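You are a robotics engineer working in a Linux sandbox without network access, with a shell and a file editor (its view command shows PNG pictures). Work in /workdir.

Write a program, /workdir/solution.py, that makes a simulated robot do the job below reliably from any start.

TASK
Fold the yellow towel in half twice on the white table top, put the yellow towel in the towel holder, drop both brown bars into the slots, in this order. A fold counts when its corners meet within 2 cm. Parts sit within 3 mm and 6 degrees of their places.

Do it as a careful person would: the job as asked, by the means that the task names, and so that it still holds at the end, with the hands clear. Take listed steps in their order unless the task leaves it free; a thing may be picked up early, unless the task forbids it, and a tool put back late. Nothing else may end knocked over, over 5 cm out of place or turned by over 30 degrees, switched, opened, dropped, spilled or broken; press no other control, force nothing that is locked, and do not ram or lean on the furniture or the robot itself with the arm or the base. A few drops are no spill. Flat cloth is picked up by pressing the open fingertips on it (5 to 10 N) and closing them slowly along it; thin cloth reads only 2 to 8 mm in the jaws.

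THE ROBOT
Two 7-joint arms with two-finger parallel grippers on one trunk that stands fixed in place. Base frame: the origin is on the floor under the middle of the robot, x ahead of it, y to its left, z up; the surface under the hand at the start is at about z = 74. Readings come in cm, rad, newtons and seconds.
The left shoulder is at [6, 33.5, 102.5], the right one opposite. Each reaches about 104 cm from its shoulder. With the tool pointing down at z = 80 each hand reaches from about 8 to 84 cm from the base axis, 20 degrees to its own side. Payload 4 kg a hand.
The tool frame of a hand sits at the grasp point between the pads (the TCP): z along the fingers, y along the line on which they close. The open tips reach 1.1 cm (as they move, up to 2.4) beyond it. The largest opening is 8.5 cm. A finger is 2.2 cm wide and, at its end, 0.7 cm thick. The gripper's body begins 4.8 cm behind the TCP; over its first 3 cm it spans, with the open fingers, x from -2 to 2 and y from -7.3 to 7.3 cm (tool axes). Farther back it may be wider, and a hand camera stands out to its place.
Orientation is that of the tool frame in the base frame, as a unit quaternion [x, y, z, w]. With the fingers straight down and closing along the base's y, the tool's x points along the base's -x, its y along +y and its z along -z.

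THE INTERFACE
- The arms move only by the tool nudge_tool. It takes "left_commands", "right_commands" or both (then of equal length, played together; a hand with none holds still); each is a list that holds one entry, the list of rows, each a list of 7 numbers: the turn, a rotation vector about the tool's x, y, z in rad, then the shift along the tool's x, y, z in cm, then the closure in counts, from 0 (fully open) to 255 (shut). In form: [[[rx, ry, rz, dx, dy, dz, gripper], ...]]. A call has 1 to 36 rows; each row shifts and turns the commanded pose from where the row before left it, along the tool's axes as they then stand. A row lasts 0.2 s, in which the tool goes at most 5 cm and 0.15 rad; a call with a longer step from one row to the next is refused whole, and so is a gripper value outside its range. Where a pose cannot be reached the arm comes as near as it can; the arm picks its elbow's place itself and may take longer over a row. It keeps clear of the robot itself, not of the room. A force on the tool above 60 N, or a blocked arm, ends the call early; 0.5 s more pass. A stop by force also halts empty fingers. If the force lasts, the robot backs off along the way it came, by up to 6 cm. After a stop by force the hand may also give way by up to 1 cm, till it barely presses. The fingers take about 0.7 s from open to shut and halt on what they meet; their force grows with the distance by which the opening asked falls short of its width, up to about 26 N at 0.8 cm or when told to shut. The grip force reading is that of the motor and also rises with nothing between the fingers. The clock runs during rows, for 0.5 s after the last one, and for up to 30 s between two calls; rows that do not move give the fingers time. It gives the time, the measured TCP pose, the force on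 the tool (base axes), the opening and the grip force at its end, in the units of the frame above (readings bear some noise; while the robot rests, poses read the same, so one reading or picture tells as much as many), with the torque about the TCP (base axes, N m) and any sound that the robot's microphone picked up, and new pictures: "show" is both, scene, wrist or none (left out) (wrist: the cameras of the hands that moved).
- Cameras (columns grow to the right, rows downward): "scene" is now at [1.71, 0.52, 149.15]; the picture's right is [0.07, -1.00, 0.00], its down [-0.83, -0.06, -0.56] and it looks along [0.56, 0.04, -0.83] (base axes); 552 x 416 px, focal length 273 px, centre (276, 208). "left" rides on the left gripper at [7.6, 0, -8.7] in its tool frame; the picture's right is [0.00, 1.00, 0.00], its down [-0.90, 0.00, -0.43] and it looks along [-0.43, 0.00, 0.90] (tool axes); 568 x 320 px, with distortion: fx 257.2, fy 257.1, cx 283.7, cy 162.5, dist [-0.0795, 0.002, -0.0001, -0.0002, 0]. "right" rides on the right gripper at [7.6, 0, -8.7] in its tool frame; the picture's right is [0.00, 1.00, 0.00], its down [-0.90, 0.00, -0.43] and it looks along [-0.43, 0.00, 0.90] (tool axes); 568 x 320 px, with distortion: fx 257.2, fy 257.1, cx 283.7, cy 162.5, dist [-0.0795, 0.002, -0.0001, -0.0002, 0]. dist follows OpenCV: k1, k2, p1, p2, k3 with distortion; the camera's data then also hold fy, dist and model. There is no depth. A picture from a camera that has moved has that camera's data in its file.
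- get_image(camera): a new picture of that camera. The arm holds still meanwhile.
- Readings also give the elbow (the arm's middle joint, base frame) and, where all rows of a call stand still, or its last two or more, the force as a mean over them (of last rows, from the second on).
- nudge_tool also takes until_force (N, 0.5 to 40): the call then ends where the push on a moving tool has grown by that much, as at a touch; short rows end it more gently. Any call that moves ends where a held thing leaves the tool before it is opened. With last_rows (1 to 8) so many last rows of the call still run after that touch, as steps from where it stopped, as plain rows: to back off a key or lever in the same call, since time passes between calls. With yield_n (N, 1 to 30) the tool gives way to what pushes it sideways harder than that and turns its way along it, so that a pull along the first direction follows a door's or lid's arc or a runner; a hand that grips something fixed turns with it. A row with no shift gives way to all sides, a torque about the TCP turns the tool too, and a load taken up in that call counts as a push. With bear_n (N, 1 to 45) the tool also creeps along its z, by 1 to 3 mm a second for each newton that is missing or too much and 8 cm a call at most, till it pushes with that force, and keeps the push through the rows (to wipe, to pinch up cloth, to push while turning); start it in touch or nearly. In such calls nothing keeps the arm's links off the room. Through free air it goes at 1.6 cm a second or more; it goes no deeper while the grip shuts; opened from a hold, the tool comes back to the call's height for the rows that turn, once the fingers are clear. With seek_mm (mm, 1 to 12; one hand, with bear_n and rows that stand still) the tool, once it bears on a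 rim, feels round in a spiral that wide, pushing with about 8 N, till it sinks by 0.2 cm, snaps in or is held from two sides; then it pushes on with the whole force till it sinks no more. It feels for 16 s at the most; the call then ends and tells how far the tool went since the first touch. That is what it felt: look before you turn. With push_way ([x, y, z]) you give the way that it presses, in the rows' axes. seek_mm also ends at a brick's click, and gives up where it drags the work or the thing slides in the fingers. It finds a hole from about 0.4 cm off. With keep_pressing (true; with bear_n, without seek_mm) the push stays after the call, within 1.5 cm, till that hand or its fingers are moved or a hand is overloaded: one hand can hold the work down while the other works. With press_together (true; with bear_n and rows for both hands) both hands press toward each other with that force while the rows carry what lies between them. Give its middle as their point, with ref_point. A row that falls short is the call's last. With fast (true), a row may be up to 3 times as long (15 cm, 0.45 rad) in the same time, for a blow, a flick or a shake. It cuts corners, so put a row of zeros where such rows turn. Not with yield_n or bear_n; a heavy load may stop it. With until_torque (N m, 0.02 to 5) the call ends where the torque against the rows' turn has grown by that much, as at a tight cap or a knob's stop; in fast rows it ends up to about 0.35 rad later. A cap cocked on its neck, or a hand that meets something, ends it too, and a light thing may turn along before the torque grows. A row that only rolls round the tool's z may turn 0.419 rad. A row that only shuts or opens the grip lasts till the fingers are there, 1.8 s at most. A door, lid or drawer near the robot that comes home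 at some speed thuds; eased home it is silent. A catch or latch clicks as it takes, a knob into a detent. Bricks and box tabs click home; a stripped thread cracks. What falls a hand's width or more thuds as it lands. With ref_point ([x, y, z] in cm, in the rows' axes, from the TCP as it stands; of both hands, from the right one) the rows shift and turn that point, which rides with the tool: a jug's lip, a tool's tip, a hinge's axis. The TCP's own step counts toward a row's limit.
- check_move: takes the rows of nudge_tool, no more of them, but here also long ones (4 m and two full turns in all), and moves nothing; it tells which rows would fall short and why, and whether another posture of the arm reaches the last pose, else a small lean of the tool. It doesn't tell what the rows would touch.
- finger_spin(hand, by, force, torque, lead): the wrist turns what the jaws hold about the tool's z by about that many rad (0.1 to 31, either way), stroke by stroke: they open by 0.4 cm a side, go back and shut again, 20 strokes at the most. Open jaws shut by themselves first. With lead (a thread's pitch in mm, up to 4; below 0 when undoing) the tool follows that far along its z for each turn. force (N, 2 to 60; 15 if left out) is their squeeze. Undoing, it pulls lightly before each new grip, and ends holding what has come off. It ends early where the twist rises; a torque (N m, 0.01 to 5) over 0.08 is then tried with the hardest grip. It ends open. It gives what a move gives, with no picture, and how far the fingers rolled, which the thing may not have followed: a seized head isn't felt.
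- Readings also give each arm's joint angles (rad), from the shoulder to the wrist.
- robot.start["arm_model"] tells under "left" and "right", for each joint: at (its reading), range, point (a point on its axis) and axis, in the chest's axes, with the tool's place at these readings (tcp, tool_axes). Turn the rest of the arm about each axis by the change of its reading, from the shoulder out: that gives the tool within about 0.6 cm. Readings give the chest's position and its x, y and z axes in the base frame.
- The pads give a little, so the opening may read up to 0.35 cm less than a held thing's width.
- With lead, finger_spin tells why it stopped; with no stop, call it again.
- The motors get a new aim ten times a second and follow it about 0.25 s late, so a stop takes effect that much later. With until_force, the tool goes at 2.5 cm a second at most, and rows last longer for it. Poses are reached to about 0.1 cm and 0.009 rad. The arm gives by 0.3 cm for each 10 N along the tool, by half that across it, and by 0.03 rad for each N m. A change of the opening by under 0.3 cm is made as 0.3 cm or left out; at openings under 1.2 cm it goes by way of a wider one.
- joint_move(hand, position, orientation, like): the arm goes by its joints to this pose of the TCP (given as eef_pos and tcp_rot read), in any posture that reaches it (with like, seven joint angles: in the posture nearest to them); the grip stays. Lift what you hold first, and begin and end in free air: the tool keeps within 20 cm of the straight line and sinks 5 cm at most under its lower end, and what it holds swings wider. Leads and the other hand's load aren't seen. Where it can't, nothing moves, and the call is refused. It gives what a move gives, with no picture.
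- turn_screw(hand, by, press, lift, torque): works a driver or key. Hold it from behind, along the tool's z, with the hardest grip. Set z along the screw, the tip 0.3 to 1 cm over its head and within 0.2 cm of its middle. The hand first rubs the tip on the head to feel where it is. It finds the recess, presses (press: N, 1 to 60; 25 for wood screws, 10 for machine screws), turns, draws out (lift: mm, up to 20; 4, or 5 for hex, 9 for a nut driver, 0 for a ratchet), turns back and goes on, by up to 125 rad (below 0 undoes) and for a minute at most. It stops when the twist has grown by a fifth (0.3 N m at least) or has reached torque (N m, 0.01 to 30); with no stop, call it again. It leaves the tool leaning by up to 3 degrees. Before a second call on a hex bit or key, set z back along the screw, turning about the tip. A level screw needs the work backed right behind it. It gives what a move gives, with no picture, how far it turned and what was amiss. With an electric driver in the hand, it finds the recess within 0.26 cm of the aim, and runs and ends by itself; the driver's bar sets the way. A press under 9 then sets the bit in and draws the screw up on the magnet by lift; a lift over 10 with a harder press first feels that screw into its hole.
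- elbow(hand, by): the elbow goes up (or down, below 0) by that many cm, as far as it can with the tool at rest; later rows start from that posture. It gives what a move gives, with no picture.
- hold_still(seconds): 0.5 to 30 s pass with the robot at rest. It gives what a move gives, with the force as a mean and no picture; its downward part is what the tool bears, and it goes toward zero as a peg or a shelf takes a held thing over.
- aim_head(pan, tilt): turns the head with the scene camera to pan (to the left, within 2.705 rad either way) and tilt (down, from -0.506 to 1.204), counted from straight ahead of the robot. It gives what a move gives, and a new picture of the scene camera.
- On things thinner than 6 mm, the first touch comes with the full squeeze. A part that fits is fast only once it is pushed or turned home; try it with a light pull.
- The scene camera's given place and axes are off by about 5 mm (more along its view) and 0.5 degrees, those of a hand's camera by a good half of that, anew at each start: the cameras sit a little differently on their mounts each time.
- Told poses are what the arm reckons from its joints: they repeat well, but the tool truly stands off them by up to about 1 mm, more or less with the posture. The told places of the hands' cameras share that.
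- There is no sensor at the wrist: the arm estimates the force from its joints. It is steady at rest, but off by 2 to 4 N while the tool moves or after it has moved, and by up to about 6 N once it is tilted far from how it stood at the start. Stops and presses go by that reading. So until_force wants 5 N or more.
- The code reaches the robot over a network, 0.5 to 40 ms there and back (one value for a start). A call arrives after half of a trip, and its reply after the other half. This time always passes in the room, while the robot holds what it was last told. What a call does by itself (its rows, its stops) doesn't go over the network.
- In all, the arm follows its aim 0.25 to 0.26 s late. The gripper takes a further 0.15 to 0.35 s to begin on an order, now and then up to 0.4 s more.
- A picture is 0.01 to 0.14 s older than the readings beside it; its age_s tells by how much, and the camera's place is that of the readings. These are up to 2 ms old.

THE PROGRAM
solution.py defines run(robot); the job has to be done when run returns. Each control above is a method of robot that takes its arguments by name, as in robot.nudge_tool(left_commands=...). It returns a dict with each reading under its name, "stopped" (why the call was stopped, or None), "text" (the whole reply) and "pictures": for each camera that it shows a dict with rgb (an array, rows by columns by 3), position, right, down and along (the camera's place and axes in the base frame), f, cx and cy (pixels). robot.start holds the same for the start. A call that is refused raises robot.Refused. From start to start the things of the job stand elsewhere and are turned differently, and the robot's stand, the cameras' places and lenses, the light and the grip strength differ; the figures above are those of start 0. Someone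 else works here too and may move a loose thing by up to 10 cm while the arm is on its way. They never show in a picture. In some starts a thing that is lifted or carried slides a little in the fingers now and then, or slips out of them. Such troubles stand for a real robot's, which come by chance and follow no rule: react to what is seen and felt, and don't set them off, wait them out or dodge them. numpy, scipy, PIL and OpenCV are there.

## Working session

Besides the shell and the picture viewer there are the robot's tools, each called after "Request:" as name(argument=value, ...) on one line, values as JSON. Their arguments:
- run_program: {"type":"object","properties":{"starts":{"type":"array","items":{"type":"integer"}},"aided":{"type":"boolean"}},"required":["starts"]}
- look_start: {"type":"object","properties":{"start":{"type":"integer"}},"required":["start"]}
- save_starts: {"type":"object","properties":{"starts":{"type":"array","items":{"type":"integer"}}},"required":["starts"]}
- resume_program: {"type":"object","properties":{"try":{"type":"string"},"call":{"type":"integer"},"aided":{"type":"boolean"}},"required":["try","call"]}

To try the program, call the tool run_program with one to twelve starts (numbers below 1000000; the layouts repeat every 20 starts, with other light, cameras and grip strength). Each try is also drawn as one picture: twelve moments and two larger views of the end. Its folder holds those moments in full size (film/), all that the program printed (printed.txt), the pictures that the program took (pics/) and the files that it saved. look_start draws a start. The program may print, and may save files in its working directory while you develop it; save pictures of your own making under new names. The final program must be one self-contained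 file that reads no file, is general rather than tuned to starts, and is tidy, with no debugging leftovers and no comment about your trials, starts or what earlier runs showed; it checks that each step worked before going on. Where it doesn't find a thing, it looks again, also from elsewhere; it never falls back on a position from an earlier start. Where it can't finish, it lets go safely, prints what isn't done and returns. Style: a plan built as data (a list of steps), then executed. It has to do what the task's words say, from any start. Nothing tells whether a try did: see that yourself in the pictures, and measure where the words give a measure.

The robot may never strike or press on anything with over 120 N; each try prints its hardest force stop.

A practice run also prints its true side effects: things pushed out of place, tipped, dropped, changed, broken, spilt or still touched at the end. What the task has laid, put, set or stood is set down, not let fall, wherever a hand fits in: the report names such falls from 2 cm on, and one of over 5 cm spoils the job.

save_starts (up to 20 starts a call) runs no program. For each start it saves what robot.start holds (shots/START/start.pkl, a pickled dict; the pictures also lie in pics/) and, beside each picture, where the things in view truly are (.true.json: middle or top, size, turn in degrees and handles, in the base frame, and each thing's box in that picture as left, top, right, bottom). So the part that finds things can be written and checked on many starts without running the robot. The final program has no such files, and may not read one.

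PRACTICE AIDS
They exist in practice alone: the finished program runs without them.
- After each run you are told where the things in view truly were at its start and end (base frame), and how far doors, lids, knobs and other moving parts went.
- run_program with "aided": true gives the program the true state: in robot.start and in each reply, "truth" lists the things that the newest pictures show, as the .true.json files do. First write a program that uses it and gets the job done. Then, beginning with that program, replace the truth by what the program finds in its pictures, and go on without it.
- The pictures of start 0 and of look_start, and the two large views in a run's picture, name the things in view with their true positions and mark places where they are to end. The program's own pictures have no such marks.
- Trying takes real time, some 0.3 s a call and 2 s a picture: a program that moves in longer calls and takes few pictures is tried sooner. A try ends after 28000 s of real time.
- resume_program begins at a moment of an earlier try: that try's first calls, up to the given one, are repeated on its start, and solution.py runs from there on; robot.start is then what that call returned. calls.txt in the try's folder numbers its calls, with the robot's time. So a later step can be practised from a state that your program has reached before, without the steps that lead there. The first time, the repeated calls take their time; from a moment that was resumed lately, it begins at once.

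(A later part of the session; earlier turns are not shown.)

Request:
run_program(starts=[300,301,302,303,304,305,306,307,308,309])

```text
start 300: the program ran to its end; ended at 368 s after 212 calls; force stops 0; side effects: none; picture: runs/141_start300/film.png
truly, at the start (base frame, cm): yellow towel middle [60.0, -1.5, 74.1], its own corners [[74.7, 19.3, 74.1], [45.4, 19.3, 74.1], [45.3, -22.1, 74.1], [74.6, -22.4, 74.1]], 99% lying open; white table top top [73.5, -21.5, 74.0], turned 90.0 degrees; towel holder top [59.0, 35.5, 74.8], turned 90.0 degrees; holder bar middle [58.5, -27.9, 75.0], turned -179.0 degrees; holder bar middle [60.3, -37.8, 75.0], turned 179.0 degrees; towel holder middle [59.0, 35.5, 77.0], turned -90.0 degrees; teal mailer left inner wall middle [53.5, -43.8, 74.1], turned to 0.0 degrees (shut 90.0, open 0.0); teal mailer left wall top middle [53.5, -46.8, 74.1], turned to 0.0 degrees (shut 90.0, open 0.0); teal mailer left outer wall middle [53.5, -49.7, 74.1], turned to -0.0 degrees (shut 90.0, open 0.0); teal mailer left front ear middle [45.6, -50.4, 74.1], turned to -0.0 degrees (shut 90.0, open 0.0); teal mailer left back ear middle [61.4, -50.4, 74.1], turned to 0.0 degrees (shut 90.0, open 0.0)
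truly, at the end (base frame, cm): yellow towel middle [59.3, 34.3, 75.4], its own corners [[49.2, 41.3, 75.4], [49.5, 41.3, 74.9], [49.6, 41.1, 75.1], [49.5, 41.2, 75.2]], 24% lying open; white table top top [73.5, -21.5, 74.0], turned 90.0 degrees; towel holder top [59.0, 35.5, 74.8], turned 90.0 degrees; holder bar middle [65.0, 35.4, 79.0], turned 90.0 degrees; holder bar middle [53.0, 35.4, 79.0], turned 90.0 degrees; teal mailer front wall middle [45.5, -61.0, 74.1], turned to 0.0 degrees (shut 90.0, open 0.0); teal mailer left front ear middle [45.6, -50.4, 74.1], turned to -0.0 degrees (shut 90.0, open 0.0); teal mailer right front ear middle [45.6, -71.6, 74.1], turned to -0.0 degrees (shut 90.0, open 0.0); teal mailer middle [53.5, -61.0, 74.1], turned -90.0 degrees; teal mailer left outer wall middle [53.5, -49.7, 74.1], turned to -0.0 degrees (shut 90.0, open 0.0); teal mailer left wall top middle [53.5, -46.8, 74.1], turned to 0.0 degrees (shut 90.0, open 0.0); teal mailer left inner wall middle [53.5, -43.8, 74.1], turned to 0.0 degrees (shut 90.0, open 0.0); teal mailer right outer wall middle [53.5, -72.3, 74.1], turned to -0.0 degrees (shut 90.0, open 0.0); teal mailer right wall top middle [53.5, -75.2, 74.1], turned to 0.0 degrees (shut 90.0, open 0.0); teal mailer back wall middle [61.6, -61.0, 74.1], turned to -0.0 degrees (shut 90.0, open 0.0); teal mailer left back ear middle [61.4, -50.4, 74.1], turned to 0.0 degrees (shut 90.0, open 0.0)
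truly, parts that move: teal mailer left inner wall turns from 90 (shut) to 0 (open) degrees: 0 at the start, 0 to 0 on the way, 0 at the end; teal mailer left wall top turns from 90 (shut) to 0 (open) degrees: 0 at the start, 0 to 0 on the way, 0 at the end; teal mailer left outer wall turns from 90 (shut) to 0 (open) degrees: -0 at the start, -0 to -0 on the way, -0 at the end; teal mailer left front ear turns from 90 (shut) to 0 (open) degrees: -0 at the start, -0 to -0 on the way, -0 at the end; teal mailer left back ear turns from 90 (shut) to 0 (open) degrees: 0 at the start, 0 to 0 on the way, 0 at the end; teal mailer front wall turns from 90 (shut) to 0 (open) degrees: 0 at the start, 0 to 0 on the way, 0 at the end; teal mailer right front ear turns from 90 (shut) to 0 (open) degrees: -0 at the start, -0 to -0 on the way, -0 at the end; teal mailer right outer wall turns from 90 (shut) to 0 (open) degrees: -0 at the start, -0 to -0 on the way, -0 at the end
Done.

start 301: the program ran to its end; ended at 652 s after 444 calls; force stops 0; side effects: none; picture: runs/141_start301/film.png
truly, at the start (base frame, cm): yellow towel middle [43.3, -4.2, 74.1], its own corners [[56.6, 17.5, 74.1], [27.4, 15.6, 74.1], [30.0, -25.7, 74.1], [59.2, -24.1, 74.1]], 100% lying open; white table top top [53.5, -26.5, 74.0], turned 90.0 degrees; towel holder top [39.0, 30.5, 74.8], turned 90.0 degrees; holder bar middle [51.8, -33.0, 75.0], turned 176.0 degrees; holder bar middle [38.9, -39.4, 75.0], turned 176.0 degrees; towel holder middle [39.0, 30.5, 77.0], turned -90.0 degrees; teal mailer left inner wall middle [33.5, -48.8, 74.1], turned to 0.0 degrees (shut 90.0, open 0.0); teal mailer left lid wing middle [49.6, -56.6, 74.1], turned to 0.0 degrees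 (shut 90.0, open 0.0); teal mailer left back ear middle [41.4, -55.4, 74.1], turned to 0.0 degrees (shut 90.0, open 0.0); teal mailer left wall top middle [33.5, -51.8, 74.1], turned to 0.0 degrees (shut 90.0, open 0.0); teal mailer left outer wall middle [33.5, -54.7, 74.1], turned to -0.0 degrees (shut 90.0, open 0.0)
truly, at the end (base frame, cm): yellow towel middle [39.0, 29.7, 75.6], its own corners [[29.1, 36.5, 75.4], [29.0, 36.2, 74.9], [29.4, 36.1, 75.1], [29.4, 36.4, 75.2]], 23% lying open; white table top top [53.5, -26.5, 74.0], turned 90.0 degrees; towel holder top [39.0, 30.5, 74.8], turned 90.0 degrees; holder bar middle [45.0, 30.4, 79.0], turned 90.0 degrees; holder bar middle [33.0, 30.4, 79.0], turned 90.0 degrees; teal mailer left outer wall middle [33.5, -54.7, 74.1], turned to -0.0 degrees (shut 90.0, open 0.0); teal mailer left back ear middle [41.4, -55.4, 74.1], turned to 0.0 degrees (shut 90.0, open 0.0); teal mailer left wall top middle [33.5, -51.8, 74.1], turned to 0.0 degrees (shut 90.0, open 0.0); teal mailer middle [33.5, -66.0, 74.1], turned -90.0 degrees; teal mailer left inner wall middle [33.5, -48.8, 74.1], turned to 0.0 degrees (shut 90.0, open 0.0); teal mailer back wall middle [41.6, -66.0, 74.1], turned to -0.0 degrees (shut 90.0, open 0.0); teal mailer left front ear middle [25.6, -55.4, 74.1], turned to -0.0 degrees (shut 90.0, open 0.0); teal mailer front wall middle [25.5, -66.0, 74.1], turned to 0.0 degrees (shut 90.0, open 0.0); teal mailer left lid wing middle [49.6, -56.6, 74.1], turned to 0.0 degrees (shut 90.0, open 0.0); teal mailer lid middle [49.4, -66.0, 74.1], turned to -0.0 degrees (shut 90.0, open 0.0); teal mailer right back ear middle [41.4, -76.6, 74.1], turned to 0.0 degrees (shut 90.0, open 0.0)
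truly, parts that move: teal mailer left inner wall turns from 90 (shut) to 0 (open) degrees: 0 at the start, 0 to 0 on the way, 0 at the end; teal mailer left lid wing turns from 90 (shut) to 0 (open) degrees: 0 at the start, 0 to 0 on the way, 0 at the end; teal mailer left back ear turns from 90 (shut) to 0 (open) degrees: 0 at the start, 0 to 0 on the way, 0 at the end; teal mailer left wall top turns from 90 (shut) to 0 (open) degrees: 0 at the start, 0 to 0 on the way, 0 at the end; teal mailer left outer wall turns from 90 (shut) to 0 (open) degrees: -0 at the start, -0 to -0 on the way, -0 at the end; teal mailer back wall turns from 90 (shut) to 0 (open) degrees: -0 at the start, -0 to -0 on the way, -0 at the end; teal mailer left front ear turns from 90 (shut) to 0 (open) degrees: -0 at the start, -0 to -0 on the way, -0 at the end; teal mailer front wall turns from 90 (shut) to 0 (open) degrees: 0 at the start, 0 to 0 on the way, 0 at the end
set one bar into its slots: stopped in row 17 (right hand): the held thing left the tool; the commanded pose is now the measured one
set the other bar into its slots: stopped in row 5 (right hand): the held thing left the tool; the commanded pose is now the measured one
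set the other bar into its slots: stopped in row 7 (right hand): the held thing left the tool; the commanded pose is now the measured one
set the other bar into its slots: stopped in row 5 (left hand): the held thing left the tool; the commanded pose is now the measured one
set the other bar into its slots: stopped in row 6 (left hand): the held thing left the tool; the commanded pose is now the measured one
set the other bar into its slots: stopped in row 5 (left hand): the held thing left the tool; the commanded pose is now the measured one
set the other bar into its slots: stopped in row 3 (left hand): the held thing left the tool; the commanded pose is now the measured one
set the other bar into its slots: the bar is not in the fingers
Done.

start 302: the program ran to its end; ended at 937 s after 654 calls; force stops 0; side effects: none; picture: runs/141_start302/film.png
truly, at the start (base frame, cm): yellow towel middle [40.0, -1.5, 74.1], its own corners [[54.7, 19.3, 74.1], [25.4, 19.3, 74.1], [25.3, -22.1, 74.1], [54.6, -22.4, 74.1]], 99% lying open; white table top top [53.5, -21.5, 74.0], turned 90.0 degrees; towel holder top [39.0, 35.5, 74.8], turned 90.0 degrees; holder bar middle [54.0, -26.9, 75.0], turned -176.0 degrees; holder bar middle [37.5, -38.6, 75.0], turned 171.0 degrees; towel holder middle [39.0, 35.5, 77.0], turned -90.0 degrees; teal mailer left inner wall middle [33.5, -43.8, 74.1], turned to 0.0 degrees (shut 90.0, open 0.0); teal mailer left lid wing middle [49.6, -51.6, 74.1], turned to 0.0 degrees (shut 90.0, open 0.0); teal mailer left wall top middle [33.5, -46.8, 74.1], turned to 0.0 degrees (shut 90.0, open 0.0); teal mailer left back ear middle [41.4, -50.4, 74.1], turned to 0.0 degrees (shut 90.0, open 0.0); teal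 mailer left outer wall middle [33.5, -49.7, 74.1], turned to -0.0 degrees (shut 90.0, open 0.0)
truly, at the end (base frame, cm): yellow towel middle [38.6, 34.3, 75.3], its own corners [[28.6, 41.3, 75.3], [28.7, 41.0, 74.9], [28.7, 40.8, 75.1], [28.8, 41.2, 75.2]], 25% lying open; white table top top [53.5, -21.5, 74.0], turned 90.0 degrees; towel holder top [38.7, 35.6, 74.8], turned 90.0 degrees; holder bar middle [46.2, 10.1, 74.9], turned 72.0 degrees; holder bar middle [43.2, 7.2, 75.0], turned 72.0 degrees; teal mailer middle [33.5, -60.9, 74.2], turned -90.0 degrees; teal mailer back wall middle [41.6, -61.0, 74.2], turned to 0.0 degrees (shut 90.0, open 0.0); teal mailer left outer wall middle [33.5, -49.7, 74.2], turned to 0.0 degrees (shut 90.0, open 0.0); teal mailer left back ear middle [41.4, -50.4, 74.2], turned to -0.0 degrees (shut 90.0, open 0.0); teal mailer front wall middle [25.5, -60.9, 74.2], turned to -0.0 degrees (shut 90.0, open 0.0); teal mailer left wall top middle [33.5, -46.7, 74.2], turned to -0.0 degrees (shut 90.0, open 0.0); teal mailer left front ear middle [25.6, -50.4, 74.2], turned to -0.0 degrees (shut 90.0, open 0.0); teal mailer lid middle [49.4, -61.0, 74.2], turned to -0.0 degrees (shut 90.0, open 0.0); teal mailer right outer wall middle [33.5, -72.2, 74.2], turned to -0.0 degrees (shut 90.0, open 0.0); teal mailer left inner wall middle [33.5, -43.8, 74.2], turned to -0.1 degrees (shut 90.0, open 0.0); teal mailer right back ear middle [41.4, -71.5, 74.2], turned to 0.0 degrees (shut 90.0, open 0.0)
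truly, parts that move: teal mailer left inner wall turns from 90 (shut) to 0 (open) degrees: 0 at the start, -0.1 to 0 on the way, -0.1 at the end; teal mailer left lid wing turns from 90 (shut) to 0 (open) degrees: 0 at the start, 0 to 0 on the way, -0 at the end; teal mailer left wall top turns from 90 (shut) to 0 (open) degrees: 0 at the start, 0 to 0 on the way, -0 at the end; teal mailer left back ear turns from 90 (shut) to 0 (open) degrees: 0 at the start, 0 to 0 on the way, -0 at the end; teal mailer left outer wall turns from 90 (shut) to 0 (open) degrees: -0 at the start, -0 to -0 on the way, 0 at the end; teal mailer back wall turns from 90 (shut) to 0 (open) degrees: -0 at the start, -0 to -0 on the way, 0 at the end; teal mailer front wall turns from 90 (shut) to 0 (open) degrees: 0 at the start, 0 to 0 on the way, -0 at the end; teal mailer left front ear turns from 90 (shut) to 0 (open) degrees: -0 at the start, -0 to -0 on the way, -0 at the end
set one bar into its slots: stopped in row 17 (right hand): the held thing left the tool; the commanded pose is now the measured one
set the other bar into its slots: stopped in row 9 (right hand): the held thing left the tool; the commanded pose is now the measured one
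set the other bar into its slots: stopped in row 4 (left hand): the held thing left the tool; the commanded pose is now the measured one
set the other bar into its slots: the fingers met something
set the other bar into its slots: the fingers met something
set the other bar into its slots: the fingers met something
set the other bar into its slots: the fingers met something
set the other bar into its slots: the fingers met something
set the other bar into its slots: the fingers met something
set the other bar into its slots: the bar is not in the fingers
set the other bar into its slots: the bar is not in the fingers
set the other bar into its slots: the bar is not in the fingers
set the other bar into its slots: the bar is not in the fingers
set the other bar into its slots: the bar is not in the fingers
set the other bar into its slots: the bar is not in the fingers
set the other bar into its slots: the bar is not in the fingers
Not done: set the other bar into its slots

start 303: the program ran to its end; ended at 393 s after 234 calls; force stops 0; side effects: none; picture: runs/141_start303/film.png
truly, at the start (base frame, cm): yellow towel middle [60.8, 4.1, 74.1], its own corners [[71.4, 27.3, 74.1], [42.6, 21.9, 74.1], [50.2, -18.8, 74.1], [79.0, -13.7, 74.1]], 100% lying open; white table top top [68.5, -16.5, 74.0], turned 90.0 degrees; towel holder top [54.0, 40.5, 74.8], turned 90.0 degrees; holder bar middle [55.6, -23.9, 75.0], turned 179.0 degrees; holder bar middle [51.8, -32.0, 75.0], turned 176.0 degrees; towel holder middle [54.0, 40.5, 77.0], turned -90.0 degrees; teal mailer left inner wall middle [48.5, -38.8, 74.1], turned to 0.0 degrees (shut 90.0, open 0.0); teal mailer left wall top middle [48.5, -41.7, 74.1], turned to 0.0 degrees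 (shut 90.0, open 0.0); teal mailer left outer wall middle [48.5, -44.7, 74.1], turned to -0.0 degrees (shut 90.0, open 0.0); teal mailer left back ear middle [56.4, -45.4, 74.1], turned to 0.0 degrees (shut 90.0, open 0.0); teal mailer left front ear middle [40.6, -45.4, 74.1], turned to -0.0 degrees (shut 90.0, open 0.0); teal mailer left lid wing middle [64.6, -46.6, 74.1], turned to 0.0 degrees (shut 90.0, open 0.0)
truly, at the end (base frame, cm): yellow towel middle [54.1, 39.7, 75.7], its own corners [[43.9, 46.2, 75.3], [44.2, 45.8, 74.9], [44.4, 46.0, 75.0], [44.0, 46.1, 75.2]], 22% lying open; white table top top [68.5, -16.5, 74.0], turned 90.0 degrees; towel holder top [54.0, 40.5, 74.8], turned 90.0 degrees; holder bar middle [60.0, 40.5, 79.0], turned 90.0 degrees; holder bar middle [47.9, 40.5, 79.0], turned 90.0 degrees; teal mailer front wall middle [40.5, -56.0, 74.1], turned to 0.0 degrees (shut 90.0, open 0.0); teal mailer right front ear middle [40.6, -66.6, 74.1], turned to -0.0 degrees (shut 90.0, open 0.0); teal mailer middle [48.5, -56.0, 74.1], turned -90.0 degrees; teal mailer left front ear middle [40.6, -45.4, 74.1], turned to -0.0 degrees (shut 90.0, open 0.0); teal mailer right outer wall middle [48.5, -67.2, 74.1], turned to -0.0 degrees (shut 90.0, open 0.0); teal mailer right wall top middle [48.5, -70.2, 74.1], turned to 0.0 degrees (shut 90.0, open 0.0); teal mailer left outer wall middle [48.5, -44.7, 74.1], turned to -0.0 degrees (shut 90.0, open 0.0); teal mailer right inner wall middle [48.5, -73.1, 74.1], turned to 0.0 degrees (shut 90.0, open 0.0); teal mailer left wall top middle [48.5, -41.7, 74.1], turned to 0.0 degrees (shut 90.0, open 0.0); teal mailer back wall middle [56.6, -56.0, 74.1], turned to -0.0 degrees (shut 90.0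, open 0.0); teal mailer right back ear middle [56.4, -66.6, 74.1], turned to 0.0 degrees (shut 90.0, open 0.0)
truly, parts that move: teal mailer left inner wall turns from 90 (shut) to 0 (open) degrees: 0 at the start, 0 to 0 on the way, 0 at the end; teal mailer left wall top turns from 90 (shut) to 0 (open) degrees: 0 at the start, 0 to 0 on the way, 0 at the end; teal mailer left outer wall turns from 90 (shut) to 0 (open) degrees: -0 at the start, -0 to -0 on the way, -0 at the end; teal mailer left back ear turns from 90 (shut) to 0 (open) degrees: 0 at the start, 0 to 0 on the way, 0 at the end; teal mailer left front ear turns from 90 (shut) to 0 (open) degrees: -0 at the start, -0 to -0 on the way, -0 at the end; teal mailer left lid wing turns from 90 (shut) to 0 (open) degrees: 0 at the start, 0 to 0 on the way, 0 at the end; teal mailer front wall turns from 90 (shut) to 0 (open) degrees: 0 at the start, 0 to 0 on the way, 0 at the end; teal mailer right outer wall turns from 90 (shut) to 0 (open) degrees: -0 at the start, -0 to -0 on the way, -0 at the end
set one bar into its slots: the fingers met something
Done.

start 304: the program ran to its end; ended at 369 s after 213 calls; force stops 0; side effects: none; picture: runs/141_start304/film.png
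truly, at the start (base frame, cm): yellow towel middle [45.0, -6.5, 74.1], its own corners [[59.6, 14.3, 74.1], [30.4, 14.3, 74.1], [30.4, -27.1, 74.1], [59.7, -27.4, 74.1]], 99% lying open; white table top top [58.5, -26.5, 74.0], turned 90.0 degrees; towel holder top [44.0, 30.5, 74.8], turned 90.0 degrees; holder bar middle [41.3, -28.9, 75.0], turned 180.0 degrees; holder bar middle [40.6, -39.2, 75.0], turned 151.0 degrees; towel holder middle [44.0, 30.5, 77.0], turned -90.0 degrees; teal mailer left inner wall middle [38.5, -48.8, 74.1], turned to 0.0 degrees (shut 90.0, open 0.0); teal mailer left wall top middle [38.5, -51.7, 74.1], turned to 0.0 degrees (shut 90.0, open 0.0); teal mailer left back ear middle [46.4, -55.4, 74.1], turned to 0.0 degrees (shut 90.0, open 0.0); teal mailer left outer wall middle [38.5, -54.7, 74.1], turned to -0.0 degrees (shut 90.0, open 0.0); teal mailer left lid wing middle [54.6, -56.6, 74.1], turned to 0.0 degrees (shut 90.0, open 0.0)
truly, at the end (base frame, cm): yellow towel middle [44.0, 29.5, 75.7], its own corners [[33.3, 34.6, 75.3], [35.3, 33.0, 74.9], [33.7, 34.5, 75.0], [33.6, 34.7, 75.2]], 20% lying open; white table top top [58.5, -26.5, 74.0], turned 90.0 degrees; towel holder top [44.2, 30.1, 74.8], turned 90.0 degrees; holder bar middle [50.1, 30.1, 79.0], turned 90.0 degrees; holder bar middle [38.1, 30.0, 79.0], turned 90.0 degrees; teal mailer left outer wall middle [38.5, -54.7, 74.1], turned to -0.0 degrees (shut 90.0, open 0.0); teal mailer left front ear middle [30.6, -55.4, 74.1], turned to -0.0 degrees (shut 90.0, open 0.0); teal mailer left wall top middle [38.5, -51.7, 74.1], turned to 0.0 degrees (shut 90.0, open 0.0); teal mailer middle [38.5, -66.0, 74.1], turned -90.0 degrees; teal mailer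 left inner wall middle [38.5, -48.8, 74.1], turned to 0.0 degrees (shut 90.0, open 0.0); teal mailer front wall middle [30.5, -66.0, 74.1], turned to 0.0 degrees (shut 90.0, open 0.0); teal mailer left back ear middle [46.4, -55.4, 74.1], turned to 0.0 degrees (shut 90.0, open 0.0); teal mailer back wall middle [46.6, -66.0, 74.1], turned to -0.0 degrees (shut 90.0, open 0.0); teal mailer left lid wing middle [54.6, -56.6, 74.1], turned to 0.0 degrees (shut 90.0, open 0.0); teal mailer right front ear middle [30.6, -76.6, 74.1], turned to -0.0 degrees (shut 90.0, open 0.0); teal mailer right outer wall middle [38.5, -77.2, 74.1], turned to -0.0 degrees (shut 90.0, open 0.0)
truly, parts that move: teal mailer left inner wall turns from 90 (shut) to 0 (open) degrees: 0 at the start, 0 to 0 on the way, 0 at the end; teal mailer left wall top turns from 90 (shut) to 0 (open) degrees: 0 at the start, 0 to 0 on the way, 0 at the end; teal mailer left back ear turns from 90 (shut) to 0 (open) degrees: 0 at the start, 0 to 0 on the way, 0 at the end; teal mailer left outer wall turns from 90 (shut) to 0 (open) degrees: -0 at the start, -0 to -0 on the way, -0 at the end; teal mailer left lid wing turns from 90 (shut) to 0 (open) degrees: 0 at the start, 0 to 0 on the way, 0 at the end; teal mailer left front ear turns from 90 (shut) to 0 (open) degrees: -0 at the start, -0 to -0 on the way, -0 at the end; teal mailer front wall turns from 90 (shut) to 0 (open) degrees: 0 at the start, 0 to 0 on the way, 0 at the end; teal mailer back wall turns from 90 (shut) to 0 (open) degrees: -0 at the start, -0 to -0 on the way, -0 at the end
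Done.

start 305: the program ran to its end; ended at 564 s after 446 calls; force stops 0; side effects: none; picture: runs/141_start305/film.png
truly, at the start (base frame, cm): yellow towel middle [50.0, 3.5, 74.1], its own corners [[64.6, 24.3, 74.1], [35.4, 24.3, 74.1], [35.4, -17.1, 74.1], [64.7, -17.4, 74.1]], 99% lying open; white table top top [63.5, -16.5, 74.0], turned 90.0 degrees; towel holder top [49.0, 40.5, 74.8], turned 90.0 degrees; holder bar middle [42.3, -20.3, 75.0], turned -175.0 degrees; holder bar middle [54.1, -27.3, 75.0], turned -167.0 degrees; towel holder middle [49.0, 40.5, 77.0], turned -90.0 degrees; teal mailer left inner wall middle [43.5, -38.8, 74.1], turned to 0.0 degrees (shut 90.0, open 0.0); teal mailer left wall top middle [43.5, -41.7, 74.1], turned to 0.0 degrees (shut 90.0, open 0.0)
truly, at the end (base frame, cm): yellow towel middle [49.0, 39.5, 75.6], its own corners [[38.9, 46.1, 75.4], [38.8, 45.8, 74.9], [39.3, 45.8, 75.1], [39.1, 45.9, 75.2]], 23% lying open; white table top top [63.5, -16.5, 74.0], turned 90.0 degrees; towel holder top [49.0, 40.5, 74.8], turned 90.0 degrees; holder bar middle [42.9, 40.4, 79.0], turned 90.0 degrees; holder bar middle [55.0, 40.5, 79.0], turned -90.0 degrees; teal mailer front wall middle [35.5, -56.0, 74.1], turned to 0.0 degrees (shut 90.0, open 0.0); teal mailer middle [43.5, -56.0, 74.1], turned -90.0 degrees; teal mailer right front ear middle [35.6, -66.6, 74.1], turned to -0.0 degrees (shut 90.0, open 0.0); teal mailer right outer wall middle [43.5, -67.2, 74.1], turned to -0.0 degrees (shut 90.0, open 0.0); teal mailer left front ear middle [35.6, -45.4, 74.1], turned to -0.0 degrees (shut 90.0, open 0.0); teal mailer right wall top middle [43.5, -70.2, 74.1], turned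 to 0.0 degrees (shut 90.0, open 0.0); teal mailer left outer wall middle [43.5, -44.7, 74.1], turned to -0.0 degrees (shut 90.0, open 0.0); teal mailer back wall middle [51.6, -56.0, 74.1], turned to -0.0 degrees (shut 90.0, open 0.0); teal mailer right inner wall middle [43.5, -73.1, 74.1], turned to 0.0 degrees (shut 90.0, open 0.0); teal mailer right back ear middle [51.4, -66.6, 74.1], turned to 0.0 degrees (shut 90.0, open 0.0); teal mailer left back ear middle [51.4, -45.4, 74.1], turned to 0.0 degrees (shut 90.0, open 0.0)
truly, parts that move: teal mailer left inner wall turns from 90 (shut) to 0 (open) degrees: 0 at the start, 0 to 0 on the way, 0 at the end; teal mailer left wall top turns from 90 (shut) to 0 (open) degrees: 0 at the start, 0 to 0 on the way, 0 at the end; teal mailer front wall turns from 90 (shut) to 0 (open) degrees: 0 at the start, 0 to 0 on the way, 0 at the end; teal mailer right front ear turns from 90 (shut) to 0 (open) degrees: -0 at the start, -0 to -0 on the way, -0 at the end; teal mailer right outer wall turns from 90 (shut) to 0 (open) degrees: -0 at the start, -0 to -0 on the way, -0 at the end; teal mailer left front ear turns from 90 (shut) to 0 (open) degrees: -0 at the start, -0 to -0 on the way, -0 at the end; teal mailer right wall top turns from 90 (shut) to 0 (open) degrees: 0 at the start, 0 to 0 on the way, 0 at the end; teal mailer left outer wall turns from 90 (shut) to 0 (open) degrees: -0 at the start, -0 to -0 on the way, -0 at the end
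set the other bar into its slots: no loose bar was found
Done.

start 306: the program ran to its end; ended at 452 s after 271 calls; force stops 0; side effects: none; picture: runs/141_start306/film.png
truly, at the start (base frame, cm): yellow towel middle [50.0, -1.5, 74.1], its own corners [[64.7, 19.3, 74.1], [35.4, 19.3, 74.1], [35.3, -22.1, 74.1], [64.6, -22.4, 74.1]], 99% lying open; white table top top [63.5, -21.5, 74.0], turned 90.0 degrees; towel holder top [49.0, 35.5, 74.8], turned 90.0 degrees; holder bar middle [43.8, -25.8, 75.0], turned 174.0 degrees; holder bar middle [51.7, -37.4, 75.0], turned 157.0 degrees; towel holder middle [49.0, 35.5, 77.0], turned -90.0 degrees; teal mailer left inner wall middle [43.5, -43.8, 74.1], turned to 0.0 degrees (shut 90.0, open 0.0); teal mailer left wall top middle [43.5, -46.8, 74.1], turned to 0.0 degrees (shut 90.0, open 0.0); teal mailer left outer wall middle [43.5, -49.7, 74.1], turned to -0.0 degrees (shut 90.0, open 0.0); teal mailer left back ear middle [51.4, -50.4, 74.1], turned to 0.0 degrees (shut 90.0, open 0.0); teal mailer left front ear middle [35.6, -50.4, 74.1], turned to -0.0 degrees (shut 90.0, open 0.0); teal mailer left lid wing middle [59.6, -51.6, 74.1], turned to 0.0 degrees (shut 90.0, open 0.0)
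truly, at the end (base frame, cm): yellow towel middle [48.7, 35.2, 75.6], its own corners [[38.6, 41.4, 75.3], [37.9, 40.8, 74.9], [38.5, 41.0, 75.0], [38.5, 41.1, 75.2]], 23% lying open; white table top top [63.5, -21.5, 74.0], turned 90.0 degrees; towel holder top [48.8, 35.5, 74.8], turned 90.0 degrees; holder bar middle [54.8, 35.5, 79.0], turned 90.0 degrees; holder bar middle [42.8, 35.4, 79.0], turned 90.0 degrees; teal mailer front wall middle [35.5, -61.0, 74.1], turned to 0.0 degrees (shut 90.0, open 0.0); teal mailer left front ear middle [35.6, -50.4, 74.1], turned to -0.0 degrees (shut 90.0, open 0.0); teal mailer middle [43.5, -61.0, 74.1], turned -90.0 degrees; teal mailer left outer wall middle [43.5, -49.7, 74.1], turned to -0.0 degrees (shut 90.0, open 0.0); teal mailer left wall top middle [43.5, -46.8, 74.1], turned to 0.0 degrees (shut 90.0, open 0.0); teal mailer right front ear middle [35.6, -71.6, 74.1], turned to -0.0 degrees (shut 90.0, open 0.0); teal mailer back wall middle [51.6, -61.0, 74.1], turned to -0.0 degrees (shut 90.0, open 0.0); teal mailer left inner wall middle [43.5, -43.8, 74.1], turned to 0.0 degrees (shut 90.0, open 0.0); teal mailer right outer wall middle [43.5, -72.3, 74.1], turned to -0.0 degrees (shut 90.0, open 0.0); teal mailer left back ear middle [51.4, -50.4, 74.1], turned to 0.0 degrees (shut 90.0, open 0.0); teal mailer right wall top middle [43.5, -75.2, 74.1], turned to 0.0 degrees (shut 90.0, open 0.0)
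truly, parts that move: teal mailer left inner wall turns from 90 (shut) to 0 (open) degrees: 0 at the start, 0 to 0 on the way, 0 at the end; teal mailer left wall top turns from 90 (shut) to 0 (open) degrees: 0 at the start, 0 to 0 on the way, 0 at the end; teal mailer left outer wall turns from 90 (shut) to 0 (open) degrees: -0 at the start, -0 to -0 on the way, -0 at the end; teal mailer left back ear turns from 90 (shut) to 0 (open) degrees: 0 at the start, 0 to 0 on the way, 0 at the end; teal mailer left front ear turns from 90 (shut) to 0 (open) degrees: -0 at the start, -0 to -0 on the way, -0 at the end; teal mailer left lid wing turns from 90 (shut) to 0 (open) degrees: 0 at the start, 0 to 0 on the way, 0 at the end; teal mailer front wall turns from 90 (shut) to 0 (open) degrees: 0 at the start, 0 to 0 on the way, 0 at the end; teal mailer right front ear turns from 90 (shut) to 0 (open) degrees: -0 at the start, -0 to -0 on the way, -0 at the end
Done.

start 307: the program ran to its end; ended at 368 s after 224 calls; force stops 0; side effects: none; picture: runs/141_start307/film.png
truly, at the start (base frame, cm): yellow towel middle [53.7, -10.5, 74.1], its own corners [[68.9, 9.9, 74.1], [39.7, 10.7, 74.1], [38.4, -30.7, 74.1], [67.7, -31.8, 74.1]], 100% lying open; white table top top [68.5, -31.5, 74.0], turned 90.0 degrees; towel holder top [54.0, 25.5, 74.8], turned 90.0 degrees; holder bar middle [57.7, -40.4, 75.0], turned -177.0 degrees; holder bar middle [55.8, -47.4, 75.0], turned -11.0 degrees; towel holder middle [54.0, 25.5, 77.0], turned -90.0 degrees; teal mailer left inner wall middle [48.5, -53.8, 74.1], turned to 0.0 degrees (shut 90.0, open 0.0); teal mailer left wall top middle [48.5, -56.7, 74.1], turned to 0.0 degrees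 (shut 90.0, open 0.0); teal mailer left outer wall middle [48.5, -59.7, 74.1], turned to -0.0 degrees (shut 90.0, open 0.0); teal mailer left front ear middle [40.6, -60.4, 74.1], turned to -0.0 degrees (shut 90.0, open 0.0); teal mailer left back ear middle [56.4, -60.4, 74.1], turned to 0.0 degrees (shut 90.0, open 0.0)
truly, at the end (base frame, cm): yellow towel middle [53.9, 24.3, 75.4], its own corners [[43.7, 30.9, 75.4], [43.8, 30.8, 74.9], [44.0, 30.8, 75.1], [43.9, 30.9, 75.2]], 25% lying open; white table top top [68.5, -31.5, 74.0], turned 90.0 degrees; towel holder top [54.0, 25.5, 74.8], turned 90.0 degrees; holder bar middle [59.9, 25.4, 79.0], turned 90.0 degrees; holder bar middle [48.0, 25.4, 79.0], turned -90.0 degrees; teal mailer left front ear middle [40.6, -60.4, 74.1], turned to -0.0 degrees (shut 90.0, open 0.0); teal mailer left wall top middle [48.5, -56.7, 74.1], turned to 0.0 degrees (shut 90.0, open 0.0); teal mailer left outer wall middle [48.5, -59.7, 74.1], turned to -0.0 degrees (shut 90.0, open 0.0); teal mailer left inner wall middle [48.5, -53.8, 74.1], turned to 0.0 degrees (shut 90.0, open 0.0); teal mailer front wall middle [40.5, -71.0, 74.1], turned to 0.0 degrees (shut 90.0, open 0.0); teal mailer middle [48.5, -71.0, 74.1], turned -90.0 degrees; teal mailer left back ear middle [56.4, -60.4, 74.1], turned to 0.0 degrees (shut 90.0, open 0.0); teal mailer right front ear middle [40.6, -81.6, 74.1], turned to -0.0 degrees (shut 90.0, open 0.0); teal mailer back wall middle [56.6, -71.0, 74.1], turned to -0.0 degrees (shut 90.0, open 0.0); teal mailer right outer wall middle [48.5, -82.2, 74.1], turned to -0.0 degrees (shut 90.0, open 0.0); teal mailer left lid wing middle [64.6, -61.6, 74.1], turned to 0.0 degrees (shut 90.0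, open 0.0)
truly, parts that move: teal mailer left inner wall turns from 90 (shut) to 0 (open) degrees: 0 at the start, 0 to 0 on the way, 0 at the end; teal mailer left wall top turns from 90 (shut) to 0 (open) degrees: 0 at the start, 0 to 0 on the way, 0 at the end; teal mailer left outer wall turns from 90 (shut) to 0 (open) degrees: -0 at the start, -0 to -0 on the way, -0 at the end; teal mailer left front ear turns from 90 (shut) to 0 (open) degrees: -0 at the start, -0 to -0 on the way, -0 at the end; teal mailer left back ear turns from 90 (shut) to 0 (open) degrees: 0 at the start, 0 to 0 on the way, 0 at the end; teal mailer front wall turns from 90 (shut) to 0 (open) degrees: 0 at the start, 0 to 0 on the way, 0 at the end; teal mailer right front ear turns from 90 (shut) to 0 (open) degrees: -0 at the start, -0 to -0 on the way, -0 at the end; teal mailer back wall turns from 90 (shut) to 0 (open) degrees: -0 at the start, -0 to -0 on the way, -0 at the end
Done.

start 308: the program ran to its end; ended at 369 s after 212 calls; force stops 0; side effects: none; picture: runs/141_start308/film.png
truly, at the start (base frame, cm): yellow towel middle [45.0, -6.5, 74.1], its own corners [[59.6, 14.3, 74.1], [30.4, 14.3, 74.1], [30.4, -27.1, 74.1], [59.7, -27.4, 74.1]], 99% lying open; white table top top [58.5, -26.5, 74.0], turned 90.0 degrees; towel holder top [44.0, 30.5, 74.8], turned 90.0 degrees; holder bar middle [45.9, -32.8, 75.0], turned 1.0 degrees; holder bar middle [51.3, -44.0, 75.0], turned 168.0 degrees; towel holder middle [44.0, 30.5, 77.0], turned -90.0 degrees; teal mailer left inner wall middle [38.5, -48.8, 74.1], turned to 0.0 degrees (shut 90.0, open 0.0); teal mailer left wall top middle [38.5, -51.7, 74.1], turned to 0.0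 degrees (shut 90.0, open 0.0)
truly, at the end (base frame, cm): yellow towel middle [44.5, 30.3, 75.8], its own corners [[34.2, 36.3, 75.3], [34.7, 36.2, 74.9], [34.5, 35.9, 75.0], [34.5, 36.2, 75.2]], 20% lying open; white table top top [58.5, -26.5, 74.0], turned 90.0 degrees; towel holder top [44.0, 30.5, 74.8], turned 90.0 degrees; holder bar middle [49.9, 30.6, 79.0], turned -90.0 degrees; holder bar middle [37.9, 30.4, 79.0], turned 90.0 degrees; teal mailer left outer wall middle [38.5, -54.7, 74.1], turned to -0.0 degrees (shut 90.0, open 0.0); teal mailer left front ear middle [30.6, -55.4, 74.1], turned to -0.0 degrees (shut 90.0, open 0.0); teal mailer left wall top middle [38.5, -51.7, 74.1], turned to 0.0 degrees (shut 90.0, open 0.0); teal mailer middle [38.5, -66.0, 74.1], turned -90.0 degrees; teal mailer left inner wall middle [38.5, -48.8, 74.1], turned to 0.0 degrees (shut 90.0, open 0.0); teal mailer front wall middle [30.5, -66.0, 74.1], turned to 0.0 degrees (shut 90.0, open 0.0); teal mailer left back ear middle [46.4, -55.4, 74.1], turned to 0.0 degrees (shut 90.0, open 0.0); teal mailer back wall middle [46.6, -66.0, 74.1], turned to -0.0 degrees (shut 90.0, open 0.0); teal mailer left lid wing middle [54.6, -56.6, 74.1], turned to 0.0 degrees (shut 90.0, open 0.0); teal mailer right front ear middle [30.6, -76.6, 74.1], turned to -0.0 degrees (shut 90.0, open 0.0); teal mailer right outer wall middle [38.5, -77.2, 74.1], turned to -0.0 degrees (shut 90.0, open 0.0)
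truly, parts that move: teal mailer left inner wall turns from 90 (shut) to 0 (open) degrees: 0 at the start, 0 to 0 on the way, 0 at the end; teal mailer left wall top turns from 90 (shut) to 0 (open) degrees: 0 at the start, 0 to 0 on the way, 0 at the end; teal mailer left outer wall turns from 90 (shut) to 0 (open) degrees: -0 at the start, -0 to -0 on the way, -0 at the end; teal mailer left front ear turns from 90 (shut) to 0 (open) degrees: -0 at the start, -0 to -0 on the way, -0 at the end; teal mailer front wall turns from 90 (shut) to 0 (open) degrees: 0 at the start, 0 to 0 on the way, 0 at the end; teal mailer left back ear turns from 90 (shut) to 0 (open) degrees: 0 at the start, 0 to 0 on the way, 0 at the end; teal mailer back wall turns from 90 (shut) to 0 (open) degrees: -0 at the start, -0 to -0 on the way, -0 at the end; teal mailer left lid wing turns from 90 (shut) to 0 (open) degrees: 0 at the start, 0 to 0 on the way, 0 at the end
Done.

start 309: the program ran to its end; ended at 375 s after 215 calls; force stops 0; side effects: none; picture: runs/141_start309/film.png
truly, at the start (base frame, cm): yellow towel middle [43.0, -4.9, 74.1], its own corners [[57.6, 16.0, 74.1], [28.3, 15.8, 74.1], [28.4, -25.6, 74.1], [57.7, -25.7, 74.1]], 99% lying open; white table top top [58.5, -26.5, 74.0], turned 90.0 degrees; towel holder top [44.0, 30.5, 74.8], turned 90.0 degrees; holder bar middle [38.5, -34.3, 75.0], turned -172.0 degrees; holder bar middle [43.5, -41.4, 75.0], turned -4.0 degrees; towel holder middle [44.0, 30.5, 77.0], turned -90.0 degrees; teal mailer left inner wall middle [38.5, -48.8, 74.1], turned to 0.0 degrees (shut 90.0, open 0.0); teal mailer left lid wing middle [54.6, -56.6, 74.1], turned to 0.0 degrees (shut 90.0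, open 0.0); teal mailer left back ear middle [46.4, -55.4, 74.1], turned to 0.0 degrees (shut 90.0, open 0.0); teal mailer left wall top middle [38.5, -51.7, 74.1], turned to 0.0 degrees (shut 90.0, open 0.0); teal mailer left outer wall middle [38.5, -54.7, 74.1], turned to -0.0 degrees (shut 90.0, open 0.0); teal mailer left front ear middle [30.6, -55.4, 74.1], turned to -0.0 degrees (shut 90.0, open 0.0); teal mailer lid middle [54.5, -66.0, 74.1], turned to -0.0 degrees (shut 90.0, open 0.0); teal mailer tuck flap middle [62.0, -66.0, 74.1], turned to -0.0 degrees (shut 90.0, open 0.0)
truly, at the end (base frame, cm): yellow towel middle [44.1, 30.0, 75.7], its own corners [[33.9, 36.2, 75.4], [34.0, 36.0, 74.9], [34.2, 35.8, 75.1], [34.2, 36.1, 75.2]], 22% lying open; white table top top [58.5, -26.5, 74.0], turned 90.0 degrees; towel holder top [44.0, 30.5, 74.8], turned 90.0 degrees; holder bar middle [50.1, 30.5, 79.0], turned -90.0 degrees; holder bar middle [38.1, 30.6, 79.0], turned -90.0 degrees; teal mailer left outer wall middle [38.5, -54.7, 74.1], turned to -0.0 degrees (shut 90.0, open 0.0); teal mailer left front ear middle [30.6, -55.4, 74.1], turned to -0.0 degrees (shut 90.0, open 0.0); teal mailer left wall top middle [38.5, -51.7, 74.1], turned to 0.0 degrees (shut 90.0, open 0.0); teal mailer middle [38.5, -66.0, 74.1], turned -90.0 degrees; teal mailer left inner wall middle [38.5, -48.8, 74.1], turned to 0.0 degrees (shut 90.0, open 0.0); teal mailer front wall middle [30.5, -66.0, 74.1], turned to 0.0 degrees (shut 90.0, open 0.0); teal mailer left back ear middle [46.4, -55.4, 74.1], turned to 0.0 degrees (shut 90.0, open 0.0); teal mailer back wall middle [46.6, -66.0, 74.1], turned to -0.0 degrees (shut 90.0, open 0.0); teal mailer left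 lid wing middle [54.6, -56.6, 74.1], turned to 0.0 degrees (shut 90.0, open 0.0); teal mailer right front ear middle [30.6, -76.6, 74.1], turned to -0.0 degrees (shut 90.0, open 0.0); teal mailer right outer wall middle [38.5, -77.2, 74.1], turned to -0.0 degrees (shut 90.0, open 0.0)
truly, parts that move: teal mailer left inner wall turns from 90 (shut) to 0 (open) degrees: 0 at the start, 0 to 0 on the way, 0 at the end; teal mailer left lid wing turns from 90 (shut) to 0 (open) degrees: 0 at the start, 0 to 0 on the way, 0 at the end; teal mailer left back ear turns from 90 (shut) to 0 (open) degrees: 0 at the start, 0 to 0 on the way, 0 at the end; teal mailer left wall top turns from 90 (shut) to 0 (open) degrees: 0 at the start, 0 to 0 on the way, 0 at the end; teal mailer left outer wall turns from 90 (shut) to 0 (open) degrees: -0 at the start, -0 to -0 on the way, -0 at the end; teal mailer left front ear turns from 90 (shut) to 0 (open) degrees: -0 at the start, -0 to -0 on the way, -0 at the end; teal mailer lid turns from 90 (shut) to 0 (open) degrees: -0 at the start, -0 to -0 on the way, -0 at the end; teal mailer tuck flap turns from 90 (shut) to 0 (open) degrees: -0 at the start, -0 to -0 on the way, -0 at the end
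Done.
```

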